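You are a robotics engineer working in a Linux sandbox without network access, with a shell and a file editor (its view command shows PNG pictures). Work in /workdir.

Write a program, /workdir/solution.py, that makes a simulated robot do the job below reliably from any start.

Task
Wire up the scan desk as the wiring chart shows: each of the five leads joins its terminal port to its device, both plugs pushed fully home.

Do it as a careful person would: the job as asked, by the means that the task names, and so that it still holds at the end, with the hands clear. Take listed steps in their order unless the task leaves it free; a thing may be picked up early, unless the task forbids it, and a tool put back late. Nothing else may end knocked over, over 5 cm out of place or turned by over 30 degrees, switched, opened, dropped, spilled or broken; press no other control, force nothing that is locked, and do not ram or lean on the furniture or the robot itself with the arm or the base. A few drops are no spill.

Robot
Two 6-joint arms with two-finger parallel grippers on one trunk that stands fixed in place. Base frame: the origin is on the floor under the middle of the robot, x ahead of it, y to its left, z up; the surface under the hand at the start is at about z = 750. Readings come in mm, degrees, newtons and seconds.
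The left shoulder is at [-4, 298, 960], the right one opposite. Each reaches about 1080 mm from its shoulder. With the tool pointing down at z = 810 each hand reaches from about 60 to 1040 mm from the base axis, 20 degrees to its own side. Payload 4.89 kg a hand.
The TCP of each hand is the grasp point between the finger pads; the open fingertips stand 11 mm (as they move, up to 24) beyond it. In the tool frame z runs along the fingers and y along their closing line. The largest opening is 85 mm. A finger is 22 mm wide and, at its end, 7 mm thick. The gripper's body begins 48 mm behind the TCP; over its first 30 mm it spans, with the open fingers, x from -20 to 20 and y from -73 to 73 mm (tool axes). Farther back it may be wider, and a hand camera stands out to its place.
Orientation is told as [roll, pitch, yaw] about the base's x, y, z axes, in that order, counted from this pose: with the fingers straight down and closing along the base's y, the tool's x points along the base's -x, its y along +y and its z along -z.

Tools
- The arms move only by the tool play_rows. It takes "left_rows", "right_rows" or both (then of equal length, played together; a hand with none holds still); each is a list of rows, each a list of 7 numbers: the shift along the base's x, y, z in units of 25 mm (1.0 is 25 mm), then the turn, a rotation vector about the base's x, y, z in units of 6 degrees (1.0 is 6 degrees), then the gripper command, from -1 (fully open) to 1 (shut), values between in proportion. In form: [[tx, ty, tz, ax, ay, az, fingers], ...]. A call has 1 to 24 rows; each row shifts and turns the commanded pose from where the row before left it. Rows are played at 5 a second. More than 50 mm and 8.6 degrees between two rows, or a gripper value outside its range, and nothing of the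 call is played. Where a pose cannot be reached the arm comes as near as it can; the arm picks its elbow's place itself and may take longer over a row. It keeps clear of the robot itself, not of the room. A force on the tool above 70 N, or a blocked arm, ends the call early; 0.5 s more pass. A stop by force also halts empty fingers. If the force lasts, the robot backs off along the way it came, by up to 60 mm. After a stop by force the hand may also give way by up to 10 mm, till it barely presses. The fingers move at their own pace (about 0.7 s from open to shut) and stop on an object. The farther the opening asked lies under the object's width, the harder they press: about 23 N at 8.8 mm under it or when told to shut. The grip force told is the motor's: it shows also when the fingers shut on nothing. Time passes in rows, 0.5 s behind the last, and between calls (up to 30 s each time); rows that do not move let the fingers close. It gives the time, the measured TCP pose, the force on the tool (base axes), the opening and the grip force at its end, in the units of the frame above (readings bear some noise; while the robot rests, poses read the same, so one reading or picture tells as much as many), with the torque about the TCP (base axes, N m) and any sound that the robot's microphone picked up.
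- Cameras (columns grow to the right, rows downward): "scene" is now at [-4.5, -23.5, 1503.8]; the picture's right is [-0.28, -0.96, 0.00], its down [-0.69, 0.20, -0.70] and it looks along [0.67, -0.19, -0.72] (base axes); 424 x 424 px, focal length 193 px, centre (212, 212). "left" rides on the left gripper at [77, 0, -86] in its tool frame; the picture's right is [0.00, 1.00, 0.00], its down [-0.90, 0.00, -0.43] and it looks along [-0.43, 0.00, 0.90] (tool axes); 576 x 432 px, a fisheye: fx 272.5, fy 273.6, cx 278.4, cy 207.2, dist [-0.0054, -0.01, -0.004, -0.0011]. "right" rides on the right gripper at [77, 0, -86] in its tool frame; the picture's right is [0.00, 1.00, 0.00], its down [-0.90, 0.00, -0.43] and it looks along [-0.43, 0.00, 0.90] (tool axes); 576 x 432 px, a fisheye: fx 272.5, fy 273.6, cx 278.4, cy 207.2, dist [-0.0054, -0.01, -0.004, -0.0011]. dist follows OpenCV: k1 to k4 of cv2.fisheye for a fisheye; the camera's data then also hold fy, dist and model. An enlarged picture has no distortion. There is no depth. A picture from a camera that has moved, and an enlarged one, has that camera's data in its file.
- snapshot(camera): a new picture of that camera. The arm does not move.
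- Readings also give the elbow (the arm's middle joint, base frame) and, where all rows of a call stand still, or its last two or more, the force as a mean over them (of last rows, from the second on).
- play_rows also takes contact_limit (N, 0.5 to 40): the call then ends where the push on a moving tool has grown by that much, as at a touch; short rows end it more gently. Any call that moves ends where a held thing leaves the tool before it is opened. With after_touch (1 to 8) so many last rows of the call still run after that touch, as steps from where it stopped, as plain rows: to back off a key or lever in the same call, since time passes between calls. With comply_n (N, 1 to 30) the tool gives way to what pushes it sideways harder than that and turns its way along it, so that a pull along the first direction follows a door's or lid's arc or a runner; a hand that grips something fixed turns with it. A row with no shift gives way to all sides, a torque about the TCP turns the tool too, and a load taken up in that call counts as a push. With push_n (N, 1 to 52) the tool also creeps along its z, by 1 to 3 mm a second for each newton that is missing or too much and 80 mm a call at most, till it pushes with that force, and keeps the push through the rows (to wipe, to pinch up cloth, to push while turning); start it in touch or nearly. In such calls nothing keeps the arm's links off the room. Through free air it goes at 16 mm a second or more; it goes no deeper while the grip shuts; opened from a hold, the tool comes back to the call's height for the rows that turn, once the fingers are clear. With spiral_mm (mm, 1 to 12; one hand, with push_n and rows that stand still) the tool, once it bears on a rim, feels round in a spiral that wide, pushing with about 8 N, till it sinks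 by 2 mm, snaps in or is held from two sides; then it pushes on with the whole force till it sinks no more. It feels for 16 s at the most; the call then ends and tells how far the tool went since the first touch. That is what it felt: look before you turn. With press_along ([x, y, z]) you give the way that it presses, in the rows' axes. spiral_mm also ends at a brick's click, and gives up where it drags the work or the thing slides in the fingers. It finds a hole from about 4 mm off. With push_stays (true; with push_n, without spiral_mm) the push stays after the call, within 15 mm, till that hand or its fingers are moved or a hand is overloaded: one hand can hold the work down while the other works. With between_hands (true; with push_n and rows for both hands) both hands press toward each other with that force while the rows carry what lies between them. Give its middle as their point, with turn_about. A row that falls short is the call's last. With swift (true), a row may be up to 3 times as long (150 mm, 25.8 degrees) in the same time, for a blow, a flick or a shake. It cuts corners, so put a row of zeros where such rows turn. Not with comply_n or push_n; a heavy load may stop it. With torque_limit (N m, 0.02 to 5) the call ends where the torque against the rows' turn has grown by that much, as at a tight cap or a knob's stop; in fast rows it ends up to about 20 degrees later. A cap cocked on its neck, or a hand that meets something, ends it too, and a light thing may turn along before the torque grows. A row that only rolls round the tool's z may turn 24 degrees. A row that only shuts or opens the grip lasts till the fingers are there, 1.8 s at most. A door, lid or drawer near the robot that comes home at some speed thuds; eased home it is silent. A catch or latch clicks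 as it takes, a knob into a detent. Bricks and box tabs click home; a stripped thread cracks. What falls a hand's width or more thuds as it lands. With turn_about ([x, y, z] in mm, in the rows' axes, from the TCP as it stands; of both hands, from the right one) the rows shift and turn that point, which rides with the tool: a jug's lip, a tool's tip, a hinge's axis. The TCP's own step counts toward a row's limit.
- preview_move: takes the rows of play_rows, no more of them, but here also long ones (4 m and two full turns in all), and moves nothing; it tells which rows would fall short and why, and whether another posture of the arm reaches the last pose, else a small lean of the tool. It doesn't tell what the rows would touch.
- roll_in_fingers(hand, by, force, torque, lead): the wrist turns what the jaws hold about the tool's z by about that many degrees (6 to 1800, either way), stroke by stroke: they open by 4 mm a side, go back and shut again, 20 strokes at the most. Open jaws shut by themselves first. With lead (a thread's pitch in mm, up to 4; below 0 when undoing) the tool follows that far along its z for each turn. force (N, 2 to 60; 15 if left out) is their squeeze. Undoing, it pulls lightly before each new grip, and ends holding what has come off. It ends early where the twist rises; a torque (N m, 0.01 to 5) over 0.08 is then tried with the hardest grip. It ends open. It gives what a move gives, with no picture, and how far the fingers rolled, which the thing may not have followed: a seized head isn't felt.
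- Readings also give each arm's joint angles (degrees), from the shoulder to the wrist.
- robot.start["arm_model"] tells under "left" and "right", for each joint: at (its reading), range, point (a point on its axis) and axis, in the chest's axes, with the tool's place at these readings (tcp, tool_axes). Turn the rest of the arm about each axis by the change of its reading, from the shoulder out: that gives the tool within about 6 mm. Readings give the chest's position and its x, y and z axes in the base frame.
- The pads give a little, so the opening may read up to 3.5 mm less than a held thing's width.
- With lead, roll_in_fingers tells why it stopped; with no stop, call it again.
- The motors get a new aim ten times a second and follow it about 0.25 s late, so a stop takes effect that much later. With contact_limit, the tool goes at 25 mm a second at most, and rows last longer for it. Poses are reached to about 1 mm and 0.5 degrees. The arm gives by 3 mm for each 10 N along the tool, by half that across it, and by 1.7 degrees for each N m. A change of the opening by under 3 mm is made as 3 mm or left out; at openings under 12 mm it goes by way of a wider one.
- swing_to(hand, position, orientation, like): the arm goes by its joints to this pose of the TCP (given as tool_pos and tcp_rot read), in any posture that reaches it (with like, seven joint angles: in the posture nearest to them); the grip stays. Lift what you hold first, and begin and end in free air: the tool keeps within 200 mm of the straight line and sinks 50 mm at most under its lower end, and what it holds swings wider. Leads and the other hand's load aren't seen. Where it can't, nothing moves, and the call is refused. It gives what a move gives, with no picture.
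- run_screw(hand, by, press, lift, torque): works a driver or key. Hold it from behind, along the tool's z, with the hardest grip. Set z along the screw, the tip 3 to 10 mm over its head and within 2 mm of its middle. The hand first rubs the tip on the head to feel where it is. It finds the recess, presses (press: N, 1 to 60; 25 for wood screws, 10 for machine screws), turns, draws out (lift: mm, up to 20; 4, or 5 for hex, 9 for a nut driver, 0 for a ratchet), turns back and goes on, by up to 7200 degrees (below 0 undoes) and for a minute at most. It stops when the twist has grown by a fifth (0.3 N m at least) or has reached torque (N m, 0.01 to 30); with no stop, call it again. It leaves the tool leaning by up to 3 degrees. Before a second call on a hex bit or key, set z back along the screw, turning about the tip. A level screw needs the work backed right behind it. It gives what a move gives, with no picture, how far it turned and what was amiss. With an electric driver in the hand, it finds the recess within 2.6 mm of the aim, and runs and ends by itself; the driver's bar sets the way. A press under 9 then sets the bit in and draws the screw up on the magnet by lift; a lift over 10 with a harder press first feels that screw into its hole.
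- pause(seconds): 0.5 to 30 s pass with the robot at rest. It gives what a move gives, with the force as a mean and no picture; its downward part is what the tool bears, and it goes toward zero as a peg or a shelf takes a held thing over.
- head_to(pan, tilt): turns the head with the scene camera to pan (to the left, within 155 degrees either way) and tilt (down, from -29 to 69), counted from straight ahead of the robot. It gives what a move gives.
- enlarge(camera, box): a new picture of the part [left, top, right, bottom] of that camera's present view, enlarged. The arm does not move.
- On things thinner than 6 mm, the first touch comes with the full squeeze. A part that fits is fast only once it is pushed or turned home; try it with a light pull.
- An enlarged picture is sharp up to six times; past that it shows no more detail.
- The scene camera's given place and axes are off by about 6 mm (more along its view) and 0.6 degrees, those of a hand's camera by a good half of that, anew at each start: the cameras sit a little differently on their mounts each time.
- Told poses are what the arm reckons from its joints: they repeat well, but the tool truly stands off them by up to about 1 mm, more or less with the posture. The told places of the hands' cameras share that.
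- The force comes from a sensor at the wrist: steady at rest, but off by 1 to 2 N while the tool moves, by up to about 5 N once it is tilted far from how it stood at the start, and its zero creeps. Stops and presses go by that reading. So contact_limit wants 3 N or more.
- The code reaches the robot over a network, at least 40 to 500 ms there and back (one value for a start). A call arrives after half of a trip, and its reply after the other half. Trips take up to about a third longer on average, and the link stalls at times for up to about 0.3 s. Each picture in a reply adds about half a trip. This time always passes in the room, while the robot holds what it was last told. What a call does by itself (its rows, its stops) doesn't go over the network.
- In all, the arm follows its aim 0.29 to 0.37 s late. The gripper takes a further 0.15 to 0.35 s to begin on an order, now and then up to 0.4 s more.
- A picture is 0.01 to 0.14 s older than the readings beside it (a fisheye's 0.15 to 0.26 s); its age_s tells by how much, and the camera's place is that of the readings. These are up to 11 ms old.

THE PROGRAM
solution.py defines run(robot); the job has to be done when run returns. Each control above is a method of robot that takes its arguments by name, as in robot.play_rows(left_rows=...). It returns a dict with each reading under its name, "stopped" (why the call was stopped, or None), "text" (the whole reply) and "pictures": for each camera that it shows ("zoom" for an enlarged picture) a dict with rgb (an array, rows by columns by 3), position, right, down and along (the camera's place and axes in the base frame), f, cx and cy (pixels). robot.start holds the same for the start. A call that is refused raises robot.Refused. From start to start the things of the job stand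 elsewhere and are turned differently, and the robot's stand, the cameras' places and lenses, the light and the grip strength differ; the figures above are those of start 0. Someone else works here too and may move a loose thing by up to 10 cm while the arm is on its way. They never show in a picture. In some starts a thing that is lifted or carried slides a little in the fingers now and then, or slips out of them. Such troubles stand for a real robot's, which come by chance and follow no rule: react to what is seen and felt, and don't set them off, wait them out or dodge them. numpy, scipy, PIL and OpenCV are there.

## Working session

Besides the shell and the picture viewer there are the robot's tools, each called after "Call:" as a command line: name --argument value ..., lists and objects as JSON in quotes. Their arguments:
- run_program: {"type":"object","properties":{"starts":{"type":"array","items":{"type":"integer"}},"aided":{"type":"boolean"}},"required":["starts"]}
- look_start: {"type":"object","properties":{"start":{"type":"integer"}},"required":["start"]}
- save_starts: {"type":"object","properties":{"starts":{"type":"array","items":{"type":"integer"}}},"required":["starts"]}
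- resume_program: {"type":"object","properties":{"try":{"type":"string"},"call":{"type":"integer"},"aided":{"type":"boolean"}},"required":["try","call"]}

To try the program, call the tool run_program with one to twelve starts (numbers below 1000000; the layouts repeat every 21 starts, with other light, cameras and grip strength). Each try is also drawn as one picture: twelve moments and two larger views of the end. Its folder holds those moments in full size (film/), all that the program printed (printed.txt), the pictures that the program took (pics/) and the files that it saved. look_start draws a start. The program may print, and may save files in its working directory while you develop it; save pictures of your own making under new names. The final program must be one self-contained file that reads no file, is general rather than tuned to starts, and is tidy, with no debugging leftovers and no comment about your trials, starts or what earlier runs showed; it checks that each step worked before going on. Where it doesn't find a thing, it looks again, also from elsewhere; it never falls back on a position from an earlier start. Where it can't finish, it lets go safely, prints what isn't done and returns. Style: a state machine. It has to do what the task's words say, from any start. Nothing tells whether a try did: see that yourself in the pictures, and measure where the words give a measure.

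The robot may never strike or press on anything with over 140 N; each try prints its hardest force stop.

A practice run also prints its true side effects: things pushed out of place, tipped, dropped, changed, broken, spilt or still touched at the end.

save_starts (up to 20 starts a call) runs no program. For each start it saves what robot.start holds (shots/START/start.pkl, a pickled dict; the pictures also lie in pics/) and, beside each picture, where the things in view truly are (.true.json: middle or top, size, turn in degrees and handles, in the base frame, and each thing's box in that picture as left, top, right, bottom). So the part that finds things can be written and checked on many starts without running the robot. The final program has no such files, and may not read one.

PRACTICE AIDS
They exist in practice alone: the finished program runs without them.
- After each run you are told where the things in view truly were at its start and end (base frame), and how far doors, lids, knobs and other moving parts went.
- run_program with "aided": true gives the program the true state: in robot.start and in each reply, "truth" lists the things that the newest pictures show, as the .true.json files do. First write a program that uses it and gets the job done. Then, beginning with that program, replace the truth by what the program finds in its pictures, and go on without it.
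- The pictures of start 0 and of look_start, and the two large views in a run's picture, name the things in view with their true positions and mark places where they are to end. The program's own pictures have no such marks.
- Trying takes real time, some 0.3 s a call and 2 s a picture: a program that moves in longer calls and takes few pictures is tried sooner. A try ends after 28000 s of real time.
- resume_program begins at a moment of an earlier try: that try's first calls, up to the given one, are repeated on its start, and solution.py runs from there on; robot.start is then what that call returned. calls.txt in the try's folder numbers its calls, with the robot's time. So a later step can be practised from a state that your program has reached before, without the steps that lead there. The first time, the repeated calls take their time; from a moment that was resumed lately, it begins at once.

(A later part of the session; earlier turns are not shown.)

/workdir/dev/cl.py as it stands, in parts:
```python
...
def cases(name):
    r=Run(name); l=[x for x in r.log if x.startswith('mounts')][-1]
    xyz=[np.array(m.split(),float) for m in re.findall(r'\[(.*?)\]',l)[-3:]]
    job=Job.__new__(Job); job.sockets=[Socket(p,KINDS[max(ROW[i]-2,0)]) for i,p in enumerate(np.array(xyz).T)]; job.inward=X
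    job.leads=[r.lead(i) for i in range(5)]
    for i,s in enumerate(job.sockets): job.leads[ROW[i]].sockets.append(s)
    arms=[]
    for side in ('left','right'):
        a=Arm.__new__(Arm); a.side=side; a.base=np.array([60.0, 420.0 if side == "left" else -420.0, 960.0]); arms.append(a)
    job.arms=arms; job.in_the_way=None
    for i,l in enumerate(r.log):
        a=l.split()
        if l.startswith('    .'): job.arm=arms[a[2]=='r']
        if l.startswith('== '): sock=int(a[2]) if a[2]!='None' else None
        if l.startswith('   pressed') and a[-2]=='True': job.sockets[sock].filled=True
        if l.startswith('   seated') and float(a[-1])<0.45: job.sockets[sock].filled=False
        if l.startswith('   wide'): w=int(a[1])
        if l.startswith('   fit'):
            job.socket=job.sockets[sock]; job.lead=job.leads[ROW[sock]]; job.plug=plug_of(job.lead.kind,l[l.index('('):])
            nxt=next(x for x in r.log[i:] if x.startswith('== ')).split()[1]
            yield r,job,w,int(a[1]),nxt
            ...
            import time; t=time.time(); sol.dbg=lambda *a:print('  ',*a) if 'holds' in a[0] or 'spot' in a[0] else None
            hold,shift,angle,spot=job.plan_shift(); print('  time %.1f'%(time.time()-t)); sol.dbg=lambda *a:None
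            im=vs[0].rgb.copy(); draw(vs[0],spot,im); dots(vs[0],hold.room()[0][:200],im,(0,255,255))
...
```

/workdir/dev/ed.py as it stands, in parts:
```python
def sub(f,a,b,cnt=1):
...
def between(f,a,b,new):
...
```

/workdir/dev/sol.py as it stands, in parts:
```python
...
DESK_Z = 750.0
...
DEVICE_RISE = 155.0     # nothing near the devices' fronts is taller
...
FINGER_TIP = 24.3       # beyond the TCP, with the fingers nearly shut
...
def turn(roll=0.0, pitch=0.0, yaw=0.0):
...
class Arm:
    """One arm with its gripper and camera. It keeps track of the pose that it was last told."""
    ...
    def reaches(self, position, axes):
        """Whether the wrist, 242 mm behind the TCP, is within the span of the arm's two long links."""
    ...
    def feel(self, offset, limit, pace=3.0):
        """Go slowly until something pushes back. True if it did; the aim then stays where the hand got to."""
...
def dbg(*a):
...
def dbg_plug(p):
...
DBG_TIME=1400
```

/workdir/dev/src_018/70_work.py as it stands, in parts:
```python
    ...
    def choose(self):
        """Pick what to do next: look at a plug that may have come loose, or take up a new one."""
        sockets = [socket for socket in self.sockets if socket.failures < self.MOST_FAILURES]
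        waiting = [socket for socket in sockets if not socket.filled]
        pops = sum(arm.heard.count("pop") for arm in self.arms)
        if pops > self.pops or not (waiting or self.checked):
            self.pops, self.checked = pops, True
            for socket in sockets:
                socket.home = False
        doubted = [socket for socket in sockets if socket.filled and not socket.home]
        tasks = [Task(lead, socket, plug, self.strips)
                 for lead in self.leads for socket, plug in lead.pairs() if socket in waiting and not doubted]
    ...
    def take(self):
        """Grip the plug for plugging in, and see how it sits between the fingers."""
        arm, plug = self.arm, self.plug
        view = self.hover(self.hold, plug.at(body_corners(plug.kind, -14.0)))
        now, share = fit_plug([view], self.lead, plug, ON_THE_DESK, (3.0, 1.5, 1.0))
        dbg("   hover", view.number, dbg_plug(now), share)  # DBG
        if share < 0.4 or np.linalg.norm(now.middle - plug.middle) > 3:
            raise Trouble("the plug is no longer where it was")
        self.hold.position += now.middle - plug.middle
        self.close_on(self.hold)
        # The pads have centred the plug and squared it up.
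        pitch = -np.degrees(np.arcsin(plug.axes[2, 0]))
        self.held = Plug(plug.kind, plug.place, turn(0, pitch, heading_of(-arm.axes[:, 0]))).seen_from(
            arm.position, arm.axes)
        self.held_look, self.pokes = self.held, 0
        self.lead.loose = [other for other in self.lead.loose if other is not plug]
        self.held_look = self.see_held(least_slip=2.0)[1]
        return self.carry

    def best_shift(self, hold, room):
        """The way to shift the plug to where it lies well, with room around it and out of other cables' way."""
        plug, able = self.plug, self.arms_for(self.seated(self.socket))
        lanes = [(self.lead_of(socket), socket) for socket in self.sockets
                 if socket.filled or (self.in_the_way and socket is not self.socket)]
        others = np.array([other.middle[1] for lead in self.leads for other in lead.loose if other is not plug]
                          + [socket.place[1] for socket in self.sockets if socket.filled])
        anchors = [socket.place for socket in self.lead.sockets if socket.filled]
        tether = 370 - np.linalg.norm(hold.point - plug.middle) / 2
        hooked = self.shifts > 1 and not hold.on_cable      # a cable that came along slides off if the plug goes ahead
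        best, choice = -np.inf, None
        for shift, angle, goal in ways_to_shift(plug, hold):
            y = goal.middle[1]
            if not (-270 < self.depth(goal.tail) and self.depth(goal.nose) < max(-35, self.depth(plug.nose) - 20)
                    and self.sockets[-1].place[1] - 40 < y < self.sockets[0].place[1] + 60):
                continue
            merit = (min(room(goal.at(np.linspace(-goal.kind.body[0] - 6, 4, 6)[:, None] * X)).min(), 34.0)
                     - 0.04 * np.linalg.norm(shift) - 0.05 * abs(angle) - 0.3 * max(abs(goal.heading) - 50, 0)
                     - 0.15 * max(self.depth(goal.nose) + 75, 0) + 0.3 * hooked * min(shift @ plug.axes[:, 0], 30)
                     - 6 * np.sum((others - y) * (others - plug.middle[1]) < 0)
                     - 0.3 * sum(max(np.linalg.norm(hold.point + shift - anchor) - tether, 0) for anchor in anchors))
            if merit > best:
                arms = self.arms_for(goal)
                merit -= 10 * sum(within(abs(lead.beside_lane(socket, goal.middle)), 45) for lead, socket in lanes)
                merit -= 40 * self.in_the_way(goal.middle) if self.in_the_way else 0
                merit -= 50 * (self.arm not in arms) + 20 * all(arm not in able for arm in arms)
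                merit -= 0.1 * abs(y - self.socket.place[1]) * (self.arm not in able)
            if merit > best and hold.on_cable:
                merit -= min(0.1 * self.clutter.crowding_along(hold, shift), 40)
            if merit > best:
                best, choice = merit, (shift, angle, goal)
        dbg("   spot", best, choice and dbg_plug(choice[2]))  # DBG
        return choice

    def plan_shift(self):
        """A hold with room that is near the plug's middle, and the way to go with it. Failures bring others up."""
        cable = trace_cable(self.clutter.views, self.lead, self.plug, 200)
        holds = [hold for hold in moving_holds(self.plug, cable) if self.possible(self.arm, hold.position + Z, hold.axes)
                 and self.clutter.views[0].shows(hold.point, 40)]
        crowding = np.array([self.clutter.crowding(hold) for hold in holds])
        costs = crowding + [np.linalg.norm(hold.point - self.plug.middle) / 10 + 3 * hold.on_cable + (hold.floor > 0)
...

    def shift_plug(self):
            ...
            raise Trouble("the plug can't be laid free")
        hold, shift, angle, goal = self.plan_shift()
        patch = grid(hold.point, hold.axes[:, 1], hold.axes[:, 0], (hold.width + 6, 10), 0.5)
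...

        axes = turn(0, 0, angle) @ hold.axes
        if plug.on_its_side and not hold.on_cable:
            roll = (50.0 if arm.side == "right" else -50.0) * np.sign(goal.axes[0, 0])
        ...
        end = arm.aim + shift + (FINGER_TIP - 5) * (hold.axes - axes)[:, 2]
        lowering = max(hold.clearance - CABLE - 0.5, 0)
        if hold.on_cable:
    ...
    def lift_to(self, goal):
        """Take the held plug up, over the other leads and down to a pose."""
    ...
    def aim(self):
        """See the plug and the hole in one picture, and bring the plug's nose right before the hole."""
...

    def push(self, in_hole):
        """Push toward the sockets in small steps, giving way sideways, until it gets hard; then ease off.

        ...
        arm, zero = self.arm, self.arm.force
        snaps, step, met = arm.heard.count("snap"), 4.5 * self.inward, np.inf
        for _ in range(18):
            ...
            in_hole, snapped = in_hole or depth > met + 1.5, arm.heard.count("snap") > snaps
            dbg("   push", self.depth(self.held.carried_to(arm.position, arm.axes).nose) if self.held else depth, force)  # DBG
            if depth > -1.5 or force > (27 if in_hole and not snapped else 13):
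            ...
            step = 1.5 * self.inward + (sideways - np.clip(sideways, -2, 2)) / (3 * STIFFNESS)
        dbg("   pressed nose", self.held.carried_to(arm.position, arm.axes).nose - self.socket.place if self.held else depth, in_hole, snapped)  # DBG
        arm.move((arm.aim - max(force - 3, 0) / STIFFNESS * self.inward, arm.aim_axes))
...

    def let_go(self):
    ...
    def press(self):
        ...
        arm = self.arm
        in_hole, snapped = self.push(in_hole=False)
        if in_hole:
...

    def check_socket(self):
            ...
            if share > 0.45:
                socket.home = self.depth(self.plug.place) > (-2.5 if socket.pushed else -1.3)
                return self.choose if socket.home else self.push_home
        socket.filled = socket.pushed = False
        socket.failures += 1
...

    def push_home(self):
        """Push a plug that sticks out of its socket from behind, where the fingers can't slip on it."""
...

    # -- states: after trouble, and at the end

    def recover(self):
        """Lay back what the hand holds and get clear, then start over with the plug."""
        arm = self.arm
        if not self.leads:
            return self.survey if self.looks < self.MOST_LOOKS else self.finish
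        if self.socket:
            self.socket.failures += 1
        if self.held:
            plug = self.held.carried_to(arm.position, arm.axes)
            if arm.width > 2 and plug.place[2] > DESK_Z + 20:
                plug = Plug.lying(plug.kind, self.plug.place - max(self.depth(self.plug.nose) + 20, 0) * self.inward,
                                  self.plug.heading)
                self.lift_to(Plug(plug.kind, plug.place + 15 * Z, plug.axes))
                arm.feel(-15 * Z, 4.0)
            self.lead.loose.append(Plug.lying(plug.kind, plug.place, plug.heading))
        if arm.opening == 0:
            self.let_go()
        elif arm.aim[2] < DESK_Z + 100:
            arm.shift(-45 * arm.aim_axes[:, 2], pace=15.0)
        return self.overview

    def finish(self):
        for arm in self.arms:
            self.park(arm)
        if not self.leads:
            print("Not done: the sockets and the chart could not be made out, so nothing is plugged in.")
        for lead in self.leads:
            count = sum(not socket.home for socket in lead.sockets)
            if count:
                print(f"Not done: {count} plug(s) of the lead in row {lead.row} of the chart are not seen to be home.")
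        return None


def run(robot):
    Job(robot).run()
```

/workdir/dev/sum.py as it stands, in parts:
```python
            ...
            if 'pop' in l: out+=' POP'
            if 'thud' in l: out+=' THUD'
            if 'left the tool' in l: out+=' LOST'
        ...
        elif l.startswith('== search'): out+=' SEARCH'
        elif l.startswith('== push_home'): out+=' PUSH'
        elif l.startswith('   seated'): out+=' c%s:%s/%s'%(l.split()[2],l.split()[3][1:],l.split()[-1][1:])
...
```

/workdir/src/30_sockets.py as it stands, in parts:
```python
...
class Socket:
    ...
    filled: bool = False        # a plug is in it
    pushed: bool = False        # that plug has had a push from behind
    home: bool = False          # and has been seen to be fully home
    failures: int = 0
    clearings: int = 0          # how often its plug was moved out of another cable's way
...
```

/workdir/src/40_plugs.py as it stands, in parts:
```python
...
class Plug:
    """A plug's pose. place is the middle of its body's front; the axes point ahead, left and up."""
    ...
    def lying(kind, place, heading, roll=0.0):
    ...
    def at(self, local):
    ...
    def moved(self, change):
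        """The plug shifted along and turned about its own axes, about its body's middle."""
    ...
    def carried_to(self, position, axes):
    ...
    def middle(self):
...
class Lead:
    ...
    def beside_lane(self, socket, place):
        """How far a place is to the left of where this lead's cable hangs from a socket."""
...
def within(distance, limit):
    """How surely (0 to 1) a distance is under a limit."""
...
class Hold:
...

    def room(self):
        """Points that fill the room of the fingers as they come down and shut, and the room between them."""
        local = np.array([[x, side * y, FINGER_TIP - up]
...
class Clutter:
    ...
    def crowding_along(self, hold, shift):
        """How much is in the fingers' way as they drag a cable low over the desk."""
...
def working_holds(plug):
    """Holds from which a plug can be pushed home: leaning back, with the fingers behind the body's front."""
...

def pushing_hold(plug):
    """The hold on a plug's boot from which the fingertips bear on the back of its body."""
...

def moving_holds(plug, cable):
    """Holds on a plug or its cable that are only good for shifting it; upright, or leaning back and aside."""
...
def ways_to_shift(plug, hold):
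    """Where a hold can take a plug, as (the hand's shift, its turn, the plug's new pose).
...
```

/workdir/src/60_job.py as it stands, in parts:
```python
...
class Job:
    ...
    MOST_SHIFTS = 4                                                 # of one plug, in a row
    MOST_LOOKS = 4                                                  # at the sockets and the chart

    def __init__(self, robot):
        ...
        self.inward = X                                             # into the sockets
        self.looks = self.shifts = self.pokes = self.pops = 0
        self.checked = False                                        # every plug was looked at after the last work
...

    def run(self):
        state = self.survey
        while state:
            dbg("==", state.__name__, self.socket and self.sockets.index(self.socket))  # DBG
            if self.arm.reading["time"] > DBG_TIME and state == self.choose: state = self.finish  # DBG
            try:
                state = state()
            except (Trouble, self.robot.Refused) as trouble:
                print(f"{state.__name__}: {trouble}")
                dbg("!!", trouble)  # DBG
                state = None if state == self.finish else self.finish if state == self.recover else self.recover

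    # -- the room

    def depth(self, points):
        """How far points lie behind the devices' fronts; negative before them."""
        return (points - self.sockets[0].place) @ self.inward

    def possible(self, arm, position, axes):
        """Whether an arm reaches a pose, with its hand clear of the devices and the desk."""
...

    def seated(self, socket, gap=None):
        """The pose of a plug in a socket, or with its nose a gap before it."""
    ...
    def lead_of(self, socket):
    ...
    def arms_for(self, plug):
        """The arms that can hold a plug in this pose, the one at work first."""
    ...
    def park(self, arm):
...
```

```bash
cd /workdir && python - <<'E'
import sys; sys.path.insert(0,'dev')
from ed import *
W,J,P='src/70_work.py','src/60_job.py','src/40_plugs.py'
# --- no push from behind: take the plug again
between(P,"def pushing_hold(plug):","def moving_holds","")
between(W,"    def push_home(self):","    # -- states: after trouble",'''    def take_again(self):
        """A plug that sticks out of its socket is drawn out and put in anew."""
        self.socket.failures += 1
        self.socket.redone, self.checked = True, False
        self.hold = working_holds(self.plug)[0]
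        return self.take

''')
sub(W,"(-2.5 if socket.pushed else -1.3)","(-2.5 if socket.redone else -1.3)")
sub(W,"return self.choose if socket.home else self.push_home","return self.choose if socket.home else self.take_again")
sub(W,"socket.filled = socket.pushed = False","socket.filled = False")
sub('src/30_sockets.py',"""    pushed: bool = False        # that plug has had a push from behind
    home: bool = False          # and has been seen to be fully home
""","""    home: bool = False          # and is known to be fully home
    redone: bool = False        # it stuck out once, and was put in anew
""")
sub(W,"""        self.held_look, self.pokes = self.held, 0
""","""        self.held_look, self.pokes, self.socket.filled = self.held, 0, False
""")
sub(W,"def push(self, in_hole):","def push(self):")
sub(W,"snaps, step, met = arm.heard.count(\"snap\"), 4.5 * self.inward, np.inf","snaps, step, met, in_hole = arm.heard.count(\"snap\"), 4.5 * self.inward, np.inf, False")
sub(W,"self.push(in_hole=False)","self.push()")
sub(W," if self.held else depth, force)",", force)")
sub(W," if self.held else depth, in_hole",", in_hole")
# --- shifts: the hand's end pose is checked
sub(P,'''    def room(self):
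        """Points that fill''','''    def moved(self, shift, rotation):
        """The hand's pose after it has been shifted, and turned about its fingertips."""
        axes = rotation @ self.axes
        return self.position + shift + (FINGER_TIP - 5) * (self.axes - axes)[:, 2], axes

    def room(self):
        """Points that fill''')
between(J,"    def possible(self, arm, position, axes):","    def seated(",'''    def possible(self, arm, position, axes, mind_desk=True):
        """Whether an arm reaches a pose, with its hand clear of the devices and the desk."""
        corners = position + Arm.CORNERS @ axes.T
        depth, rise = self.depth(corners), corners[:, 2] - DESK_Z
        return arm.reaches(position, axes) and (rise.min() > -1 or not mind_desk) and np.all(
            (depth < -3) | ((depth < 45) & (rise > DEVICE_RISE)))

''')
between(W,"    def best_shift(self, hold, room):","    def plan_shift(self):",'''    def best_shift(self, hold, room):
        """The way to shift the plug to where it lies well, with room around it and out of other cables' way.

        Returns the hand's shift, its rotation and the plug's new pose, or None.
        """
        plug, able = self.plug, self.arms_for(self.seated(self.socket))
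        lanes = [(self.lead_of(socket), socket) for socket in self.sockets
                 if socket.filled or (self.in_the_way and socket is not self.socket)]
        others = np.array([other.middle[1] for lead in self.leads for other in lead.loose if other is not plug]
                          + [socket.place[1] for socket in self.sockets if socket.filled])
        anchors = [socket.place for socket in self.lead.sockets if socket.filled]
        tether = 370 - np.linalg.norm(hold.point - plug.middle) / 2
        hooked = self.shifts > 1 and not hold.on_cable      # a cable that came along slides off if the plug goes ahead
        # A plug on its side is tipped over, one way and next time the other, well away from the hanging cables.
        roll = 50.0 * (-1) ** (self.shifts + self.socket.failures) * (plug.on_its_side and not hold.on_cable)
        farthest = -130 if roll else max(-35, self.depth(plug.nose) - 20)
        best, choice = -np.inf, None
        for shift, angle, goal in ways_to_shift(plug, hold):
            y = goal.middle[1]
            if not (-270 < self.depth(goal.tail) and self.depth(goal.nose) < farthest
                    and self.sockets[-1].place[1] - 40 < y < self.sockets[0].place[1] + 60):
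                continue
            merit = (min(room(goal.at(np.linspace(-goal.kind.body[0] - 6, 4, 6)[:, None] * X)).min(), 34.0)
                     - 0.04 * np.linalg.norm(shift) - 0.05 * abs(angle) - 0.3 * max(abs(goal.heading) - 50, 0)
                     - 0.15 * max(self.depth(goal.nose) + 75, 0) + 0.3 * hooked * min(shift @ plug.axes[:, 0], 30)
                     - 6 * np.sum((others - y) * (others - plug.middle[1]) < 0)
                     - 0.3 * sum(max(np.linalg.norm(hold.point + shift - anchor) - tether, 0) for anchor in anchors))
            if merit <= best:
                continue
            arms = self.arms_for(goal)
            merit -= 10 * sum(within(abs(lead.beside_lane(socket, goal.middle)), 45) for lead, socket in lanes)
            merit -= 40 * self.in_the_way(goal.middle) if self.in_the_way else 0
            merit -= 50 * (self.arm not in arms) + 20 * all(arm not in able for arm in arms)
            merit -= 0.1 * abs(y - self.socket.place[1]) * (self.arm not in able)
            if merit > best and hold.on_cable:
                merit -= min(0.1 * self.clutter.crowding_along(hold, shift), 40)
            rotation = Rotation.from_rotvec(roll * goal.axes[:, 0], degrees=True).as_matrix() @ turn(0, 0, angle)
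            if merit > best and all(self.possible(self.arm, *hold.moved(shift + rise * Z, rotation), mind_desk=False)
                                    for rise in (0, 55)):
                best, choice = merit, (shift, rotation, goal)
        dbg("   spot", best, choice and dbg_plug(choice[2]), "roll", roll)  # DBG
        return choice

''')
sub(W,"hold, shift, angle, goal = self.plan_shift()","hold, shift, rotation, goal = self.plan_shift()")
between(W,"        axes = turn(0, 0, angle) @ hold.axes\n","        lowering = max(","""        end, axes = replace(hold, position=arm.aim).moved(shift, rotation)
""")
# --- recovery
between(J,"    def run(self):","    # -- the room",'''    def run(self):
        state = self.survey
        while state:
            dbg("==", state.__name__, self.socket and self.sockets.index(self.socket))  # DBG
            if self.arm.reading["time"] > DBG_TIME and state == self.choose: state = self.finish  # DBG
            try:
                state = state()
            except (Trouble, self.robot.Refused) as trouble:
                print(f"{state.__name__}: {trouble}")
                dbg("!!", trouble)  # DBG
                self.setbacks += 1
                if state == self.finish:
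                    return
                state = self.recover if self.setbacks <= self.MOST_SETBACKS else self.finish

''')
sub(J,"""    MOST_LOOKS = 4                                                  # at the sockets and the chart
""","""    MOST_SETBACKS = 4                                               # in a row, before a task is chosen again
""")
sub(J,"self.looks = self.shifts = self.pokes = self.pops = 0","self.looks = self.setbacks = self.shifts = self.pokes = self.pops = 0")
sub(W,'''or take up a new one."""
''','''or take up a new one."""
        self.setbacks = 0
''')
between(W,"    def recover(self):","def run(robot):",'''    def recover(self):
        """Lay back what the hand holds and get clear, then start over with the plug."""
        arm = self.arm
        if not self.leads:
            return self.survey
        if self.socket:
            self.socket.failures += 1
        if self.held and self.setbacks == 1:
            plug = self.held.carried_to(arm.position, arm.axes)
            if arm.width > 2 and plug.place[2] > DESK_Z + 20:
                plug = Plug.lying(plug.kind, self.plug.place - max(self.depth(self.plug.nose) + 20, 0) * self.inward,
                                  self.plug.heading)
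                self.lift_to(Plug(plug.kind, plug.place + 15 * Z, plug.axes))
                arm.feel(-15 * Z, 4.0)
            self.lead.loose.append(Plug.lying(plug.kind, plug.place, plug.heading))
        if arm.opening == 0:
            self.let_go()
        elif arm.aim[2] < DESK_Z + 100 and self.setbacks == 1:
            arm.shift(-45 * arm.aim_axes[:, 2], pace=15.0)
        return self.overview

    def finish(self):
        if not self.leads:
            print("Not done: the sockets and the chart could not be made out, so nothing is plugged in.")
        for lead in self.leads:
            count = sum(not socket.home for socket in lead.sockets)
            if count:
                print(f"Not done: {count} plug(s) of the lead in row {lead.row} of the chart are not seen to be home.")
        for arm in self.arms:
            self.park(arm)
        return None


''')
E
sed -i 's/hold,shift,angle,spot/hold,shift,rot,spot/' dev/cl.py; sed -i "s/    job.arms=arms; job.in_the_way=None/    job.arms=arms; job.in_the_way=None; job.shifts=1/" dev/cl.py; sed -i "s/== push_home'): out+=' PUSH'/== take_again'): out+=' AGAIN'/; s/if 'thud' in l/if 'passed its limit' in l: out+=' FORCE'\n            if 'thud' in l/" dev/sum.py
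python dev/build.py lib; python dev/cl.py 019_start33 110 114 136; python dev/cl.py 018_start52 62 66 114 121; python dev/lint.py
```

```text
019_start33 110 shift_plug free False (805.9 -559.0 757.6 | 90.0 0.3 8.4) 0.91 [0, 0] 
      spot 28.778010457127646 (686.0 -561.1 756.5 | 0.0 0.0 0.0) roll -50.0
      holds 110 lean [0. 0.] take -13.999999999999961 cost 0.0 0.0
  time 1.2
019_start33 114 shift_plug free False (853.5 -542.1 757.0 | 89.6 9.8 7.9) 0.91 [0, 0] 
      spot 10.28191007417222 (732.3 -649.8 756.5 | 0.0 0.0 -25.0) roll -50.0
      holds 110 lean [0. 0.] take -13.999999999999961 cost 0.0 0.0
  time 1.2
019_start33 136 shift_plug free False (859.3 -491.7 757.3 | 89.6 8.0 44.5) 0.91 [0, 0] 
      spot 10.490056436917806 (772.0 -515.6 756.5 | 0.0 0.0 25.0) roll -50.0
      holds 106 lean [0. 0.] take -14.000000000000004 cost 0.0 0.0
  time 1.2
018_start52 62 shift_plug free False (777.5 -528.1 756.5 | 0.0 0.0 -44.0) 0.87 [73, 73] 
      spot 31.35158589461877 (807.9 -497.6 756.5 | 0.0 0.0 -25.0) roll -0.0
      holds 108 lean [-20.52  -0.  ] take -1.9999999999999385 cost 5.164918067425471 8.5
  time 1.3
018_start52 66 shift_plug free False (806.5 -499.1 756.5 | -0.0 0.0 -26.2) 0.89 [61, 59] 
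      spot 32.50006599360233 (826.5 -469.0 756.5 | 0.0 0.0 -25.0) roll -0.0
      holds 110 lean [0. 0.] take -1.9999999999999607 cost 2.2000000000000037 8.5
  time 1.3
018_start52 114 shift_plug free False (910.4 -582.6 755.5 | -0.0 0.0 -25.7) 0.89 [0, 0] 
      spot 30.540475902019118 (830.5 -582.3 755.5 | 0.0 0.0 -25.0) roll -0.0
      holds 53 lean [-20.52  11.72] take -26.000000000000057 cost 4.447201497181733 0.0
  time 0.8
018_start52 121 shift_plug free False (912.0 -583.2 755.5 | -0.0 0.0 -22.7) 0.89 [0, 0] [2. 2.]
      spot 30.298934678134078 (831.6 -584.1 755.5 | 0.0 0.0 -25.0) roll -0.0
      holds 53 lean [-20.52  11.72] take -26.000000000000043 cost 4.4472014971817355 0.0
  time 0.8
unused local socket_candidates patch
unused local errors where
unused local errors mount
unused local chart_bars line
unused local chart_bars length
unused local rod angles
unused local body_corners height
unused local fit_plug lead
unused local residuals plug
unused local trace_cable lead
unused local genexpr colours
unused local cover tops
unused local cover line
unused local cover own_from
unused local working_holds axes
unused local play fingers
unused local loose_plugs taken
unused local survey row
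unused local genexpr side
unused local dbg_play options
unused local dbg_truth lead
attr? 611 other max
attr? 1634 view __dict__
never read: ['dbg_keep', 'dbg_load', 'tested']
long: [299, 658, 795, 1402, 1624, 1630, 1634]
```

```bash
cd /workdir && ls && ls src dev runs && wc -l src/*.py
```

```text
dev
pics
runs
shots
solution.py
src
start0
view
dev:
base.py
build.py
cl.py
col.py
dbg.py
ed.py
ef.py
inject.py
ins.py
lf.py
lint.py
load.py
m1.py
m2.py
mont.py
ms.py
od.py
ov.py
push.py
rv.py
seg.py
show.py
sol.py
src_015
src_016
src_017
src_018
sum.py
t1.py
t2.py
t3.py
t4.py
t5.py
t6.py
tile.py
top.py
tr.py
x1.py

runs:
002_start1
004_start0
005_start0
005_start1
005_start10
005_start11
005_start2
005_start3
005_start4
005_start5
005_start6
005_start7
005_start8
005_start9
006_start0
007_start0
008_start0
010_start0
010_start21
010_start42
010_start63
011_start0
011_start12
011_start15
011_start18
012_start0
012_start12
012_start15
012_start18
013_start3
014_start0
014_start1
014_start3
014_start5
015_start0
015_start1
015_start10
015_start11
015_start2
015_start3
015_start4
015_start5
015_start6
015_start7
015_start8
015_start9
016_start11
016_start12
016_start13
016_start14
016_start15
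016_start16
016_start17
016_start18
016_start19
016_start2
016_start20
016_start9
017_start23
017_start25
017_start26
017_start30
017_start31
017_start34
017_start35
017_start36
017_start38
017_start39
017_start41
017_start84
018_start22
018_start24
018_start27
018_start28
018_start29
018_start32
018_start33
018_start37
018_start40
018_start52
018_start55
018_start60
019_start22
019_start33
019_start37
019_start41

src:
10_head.py
20_view.py
30_sockets.py
40_plugs.py
50_arm.py
60_job.py
70_work.py
   59 src/10_head.py
  117 src/20_view.py
  204 src/30_sockets.py
  450 src/40_plugs.py
  140 src/50_arm.py
  264 src/60_job.py
  387 src/70_work.py
 1621 total
```

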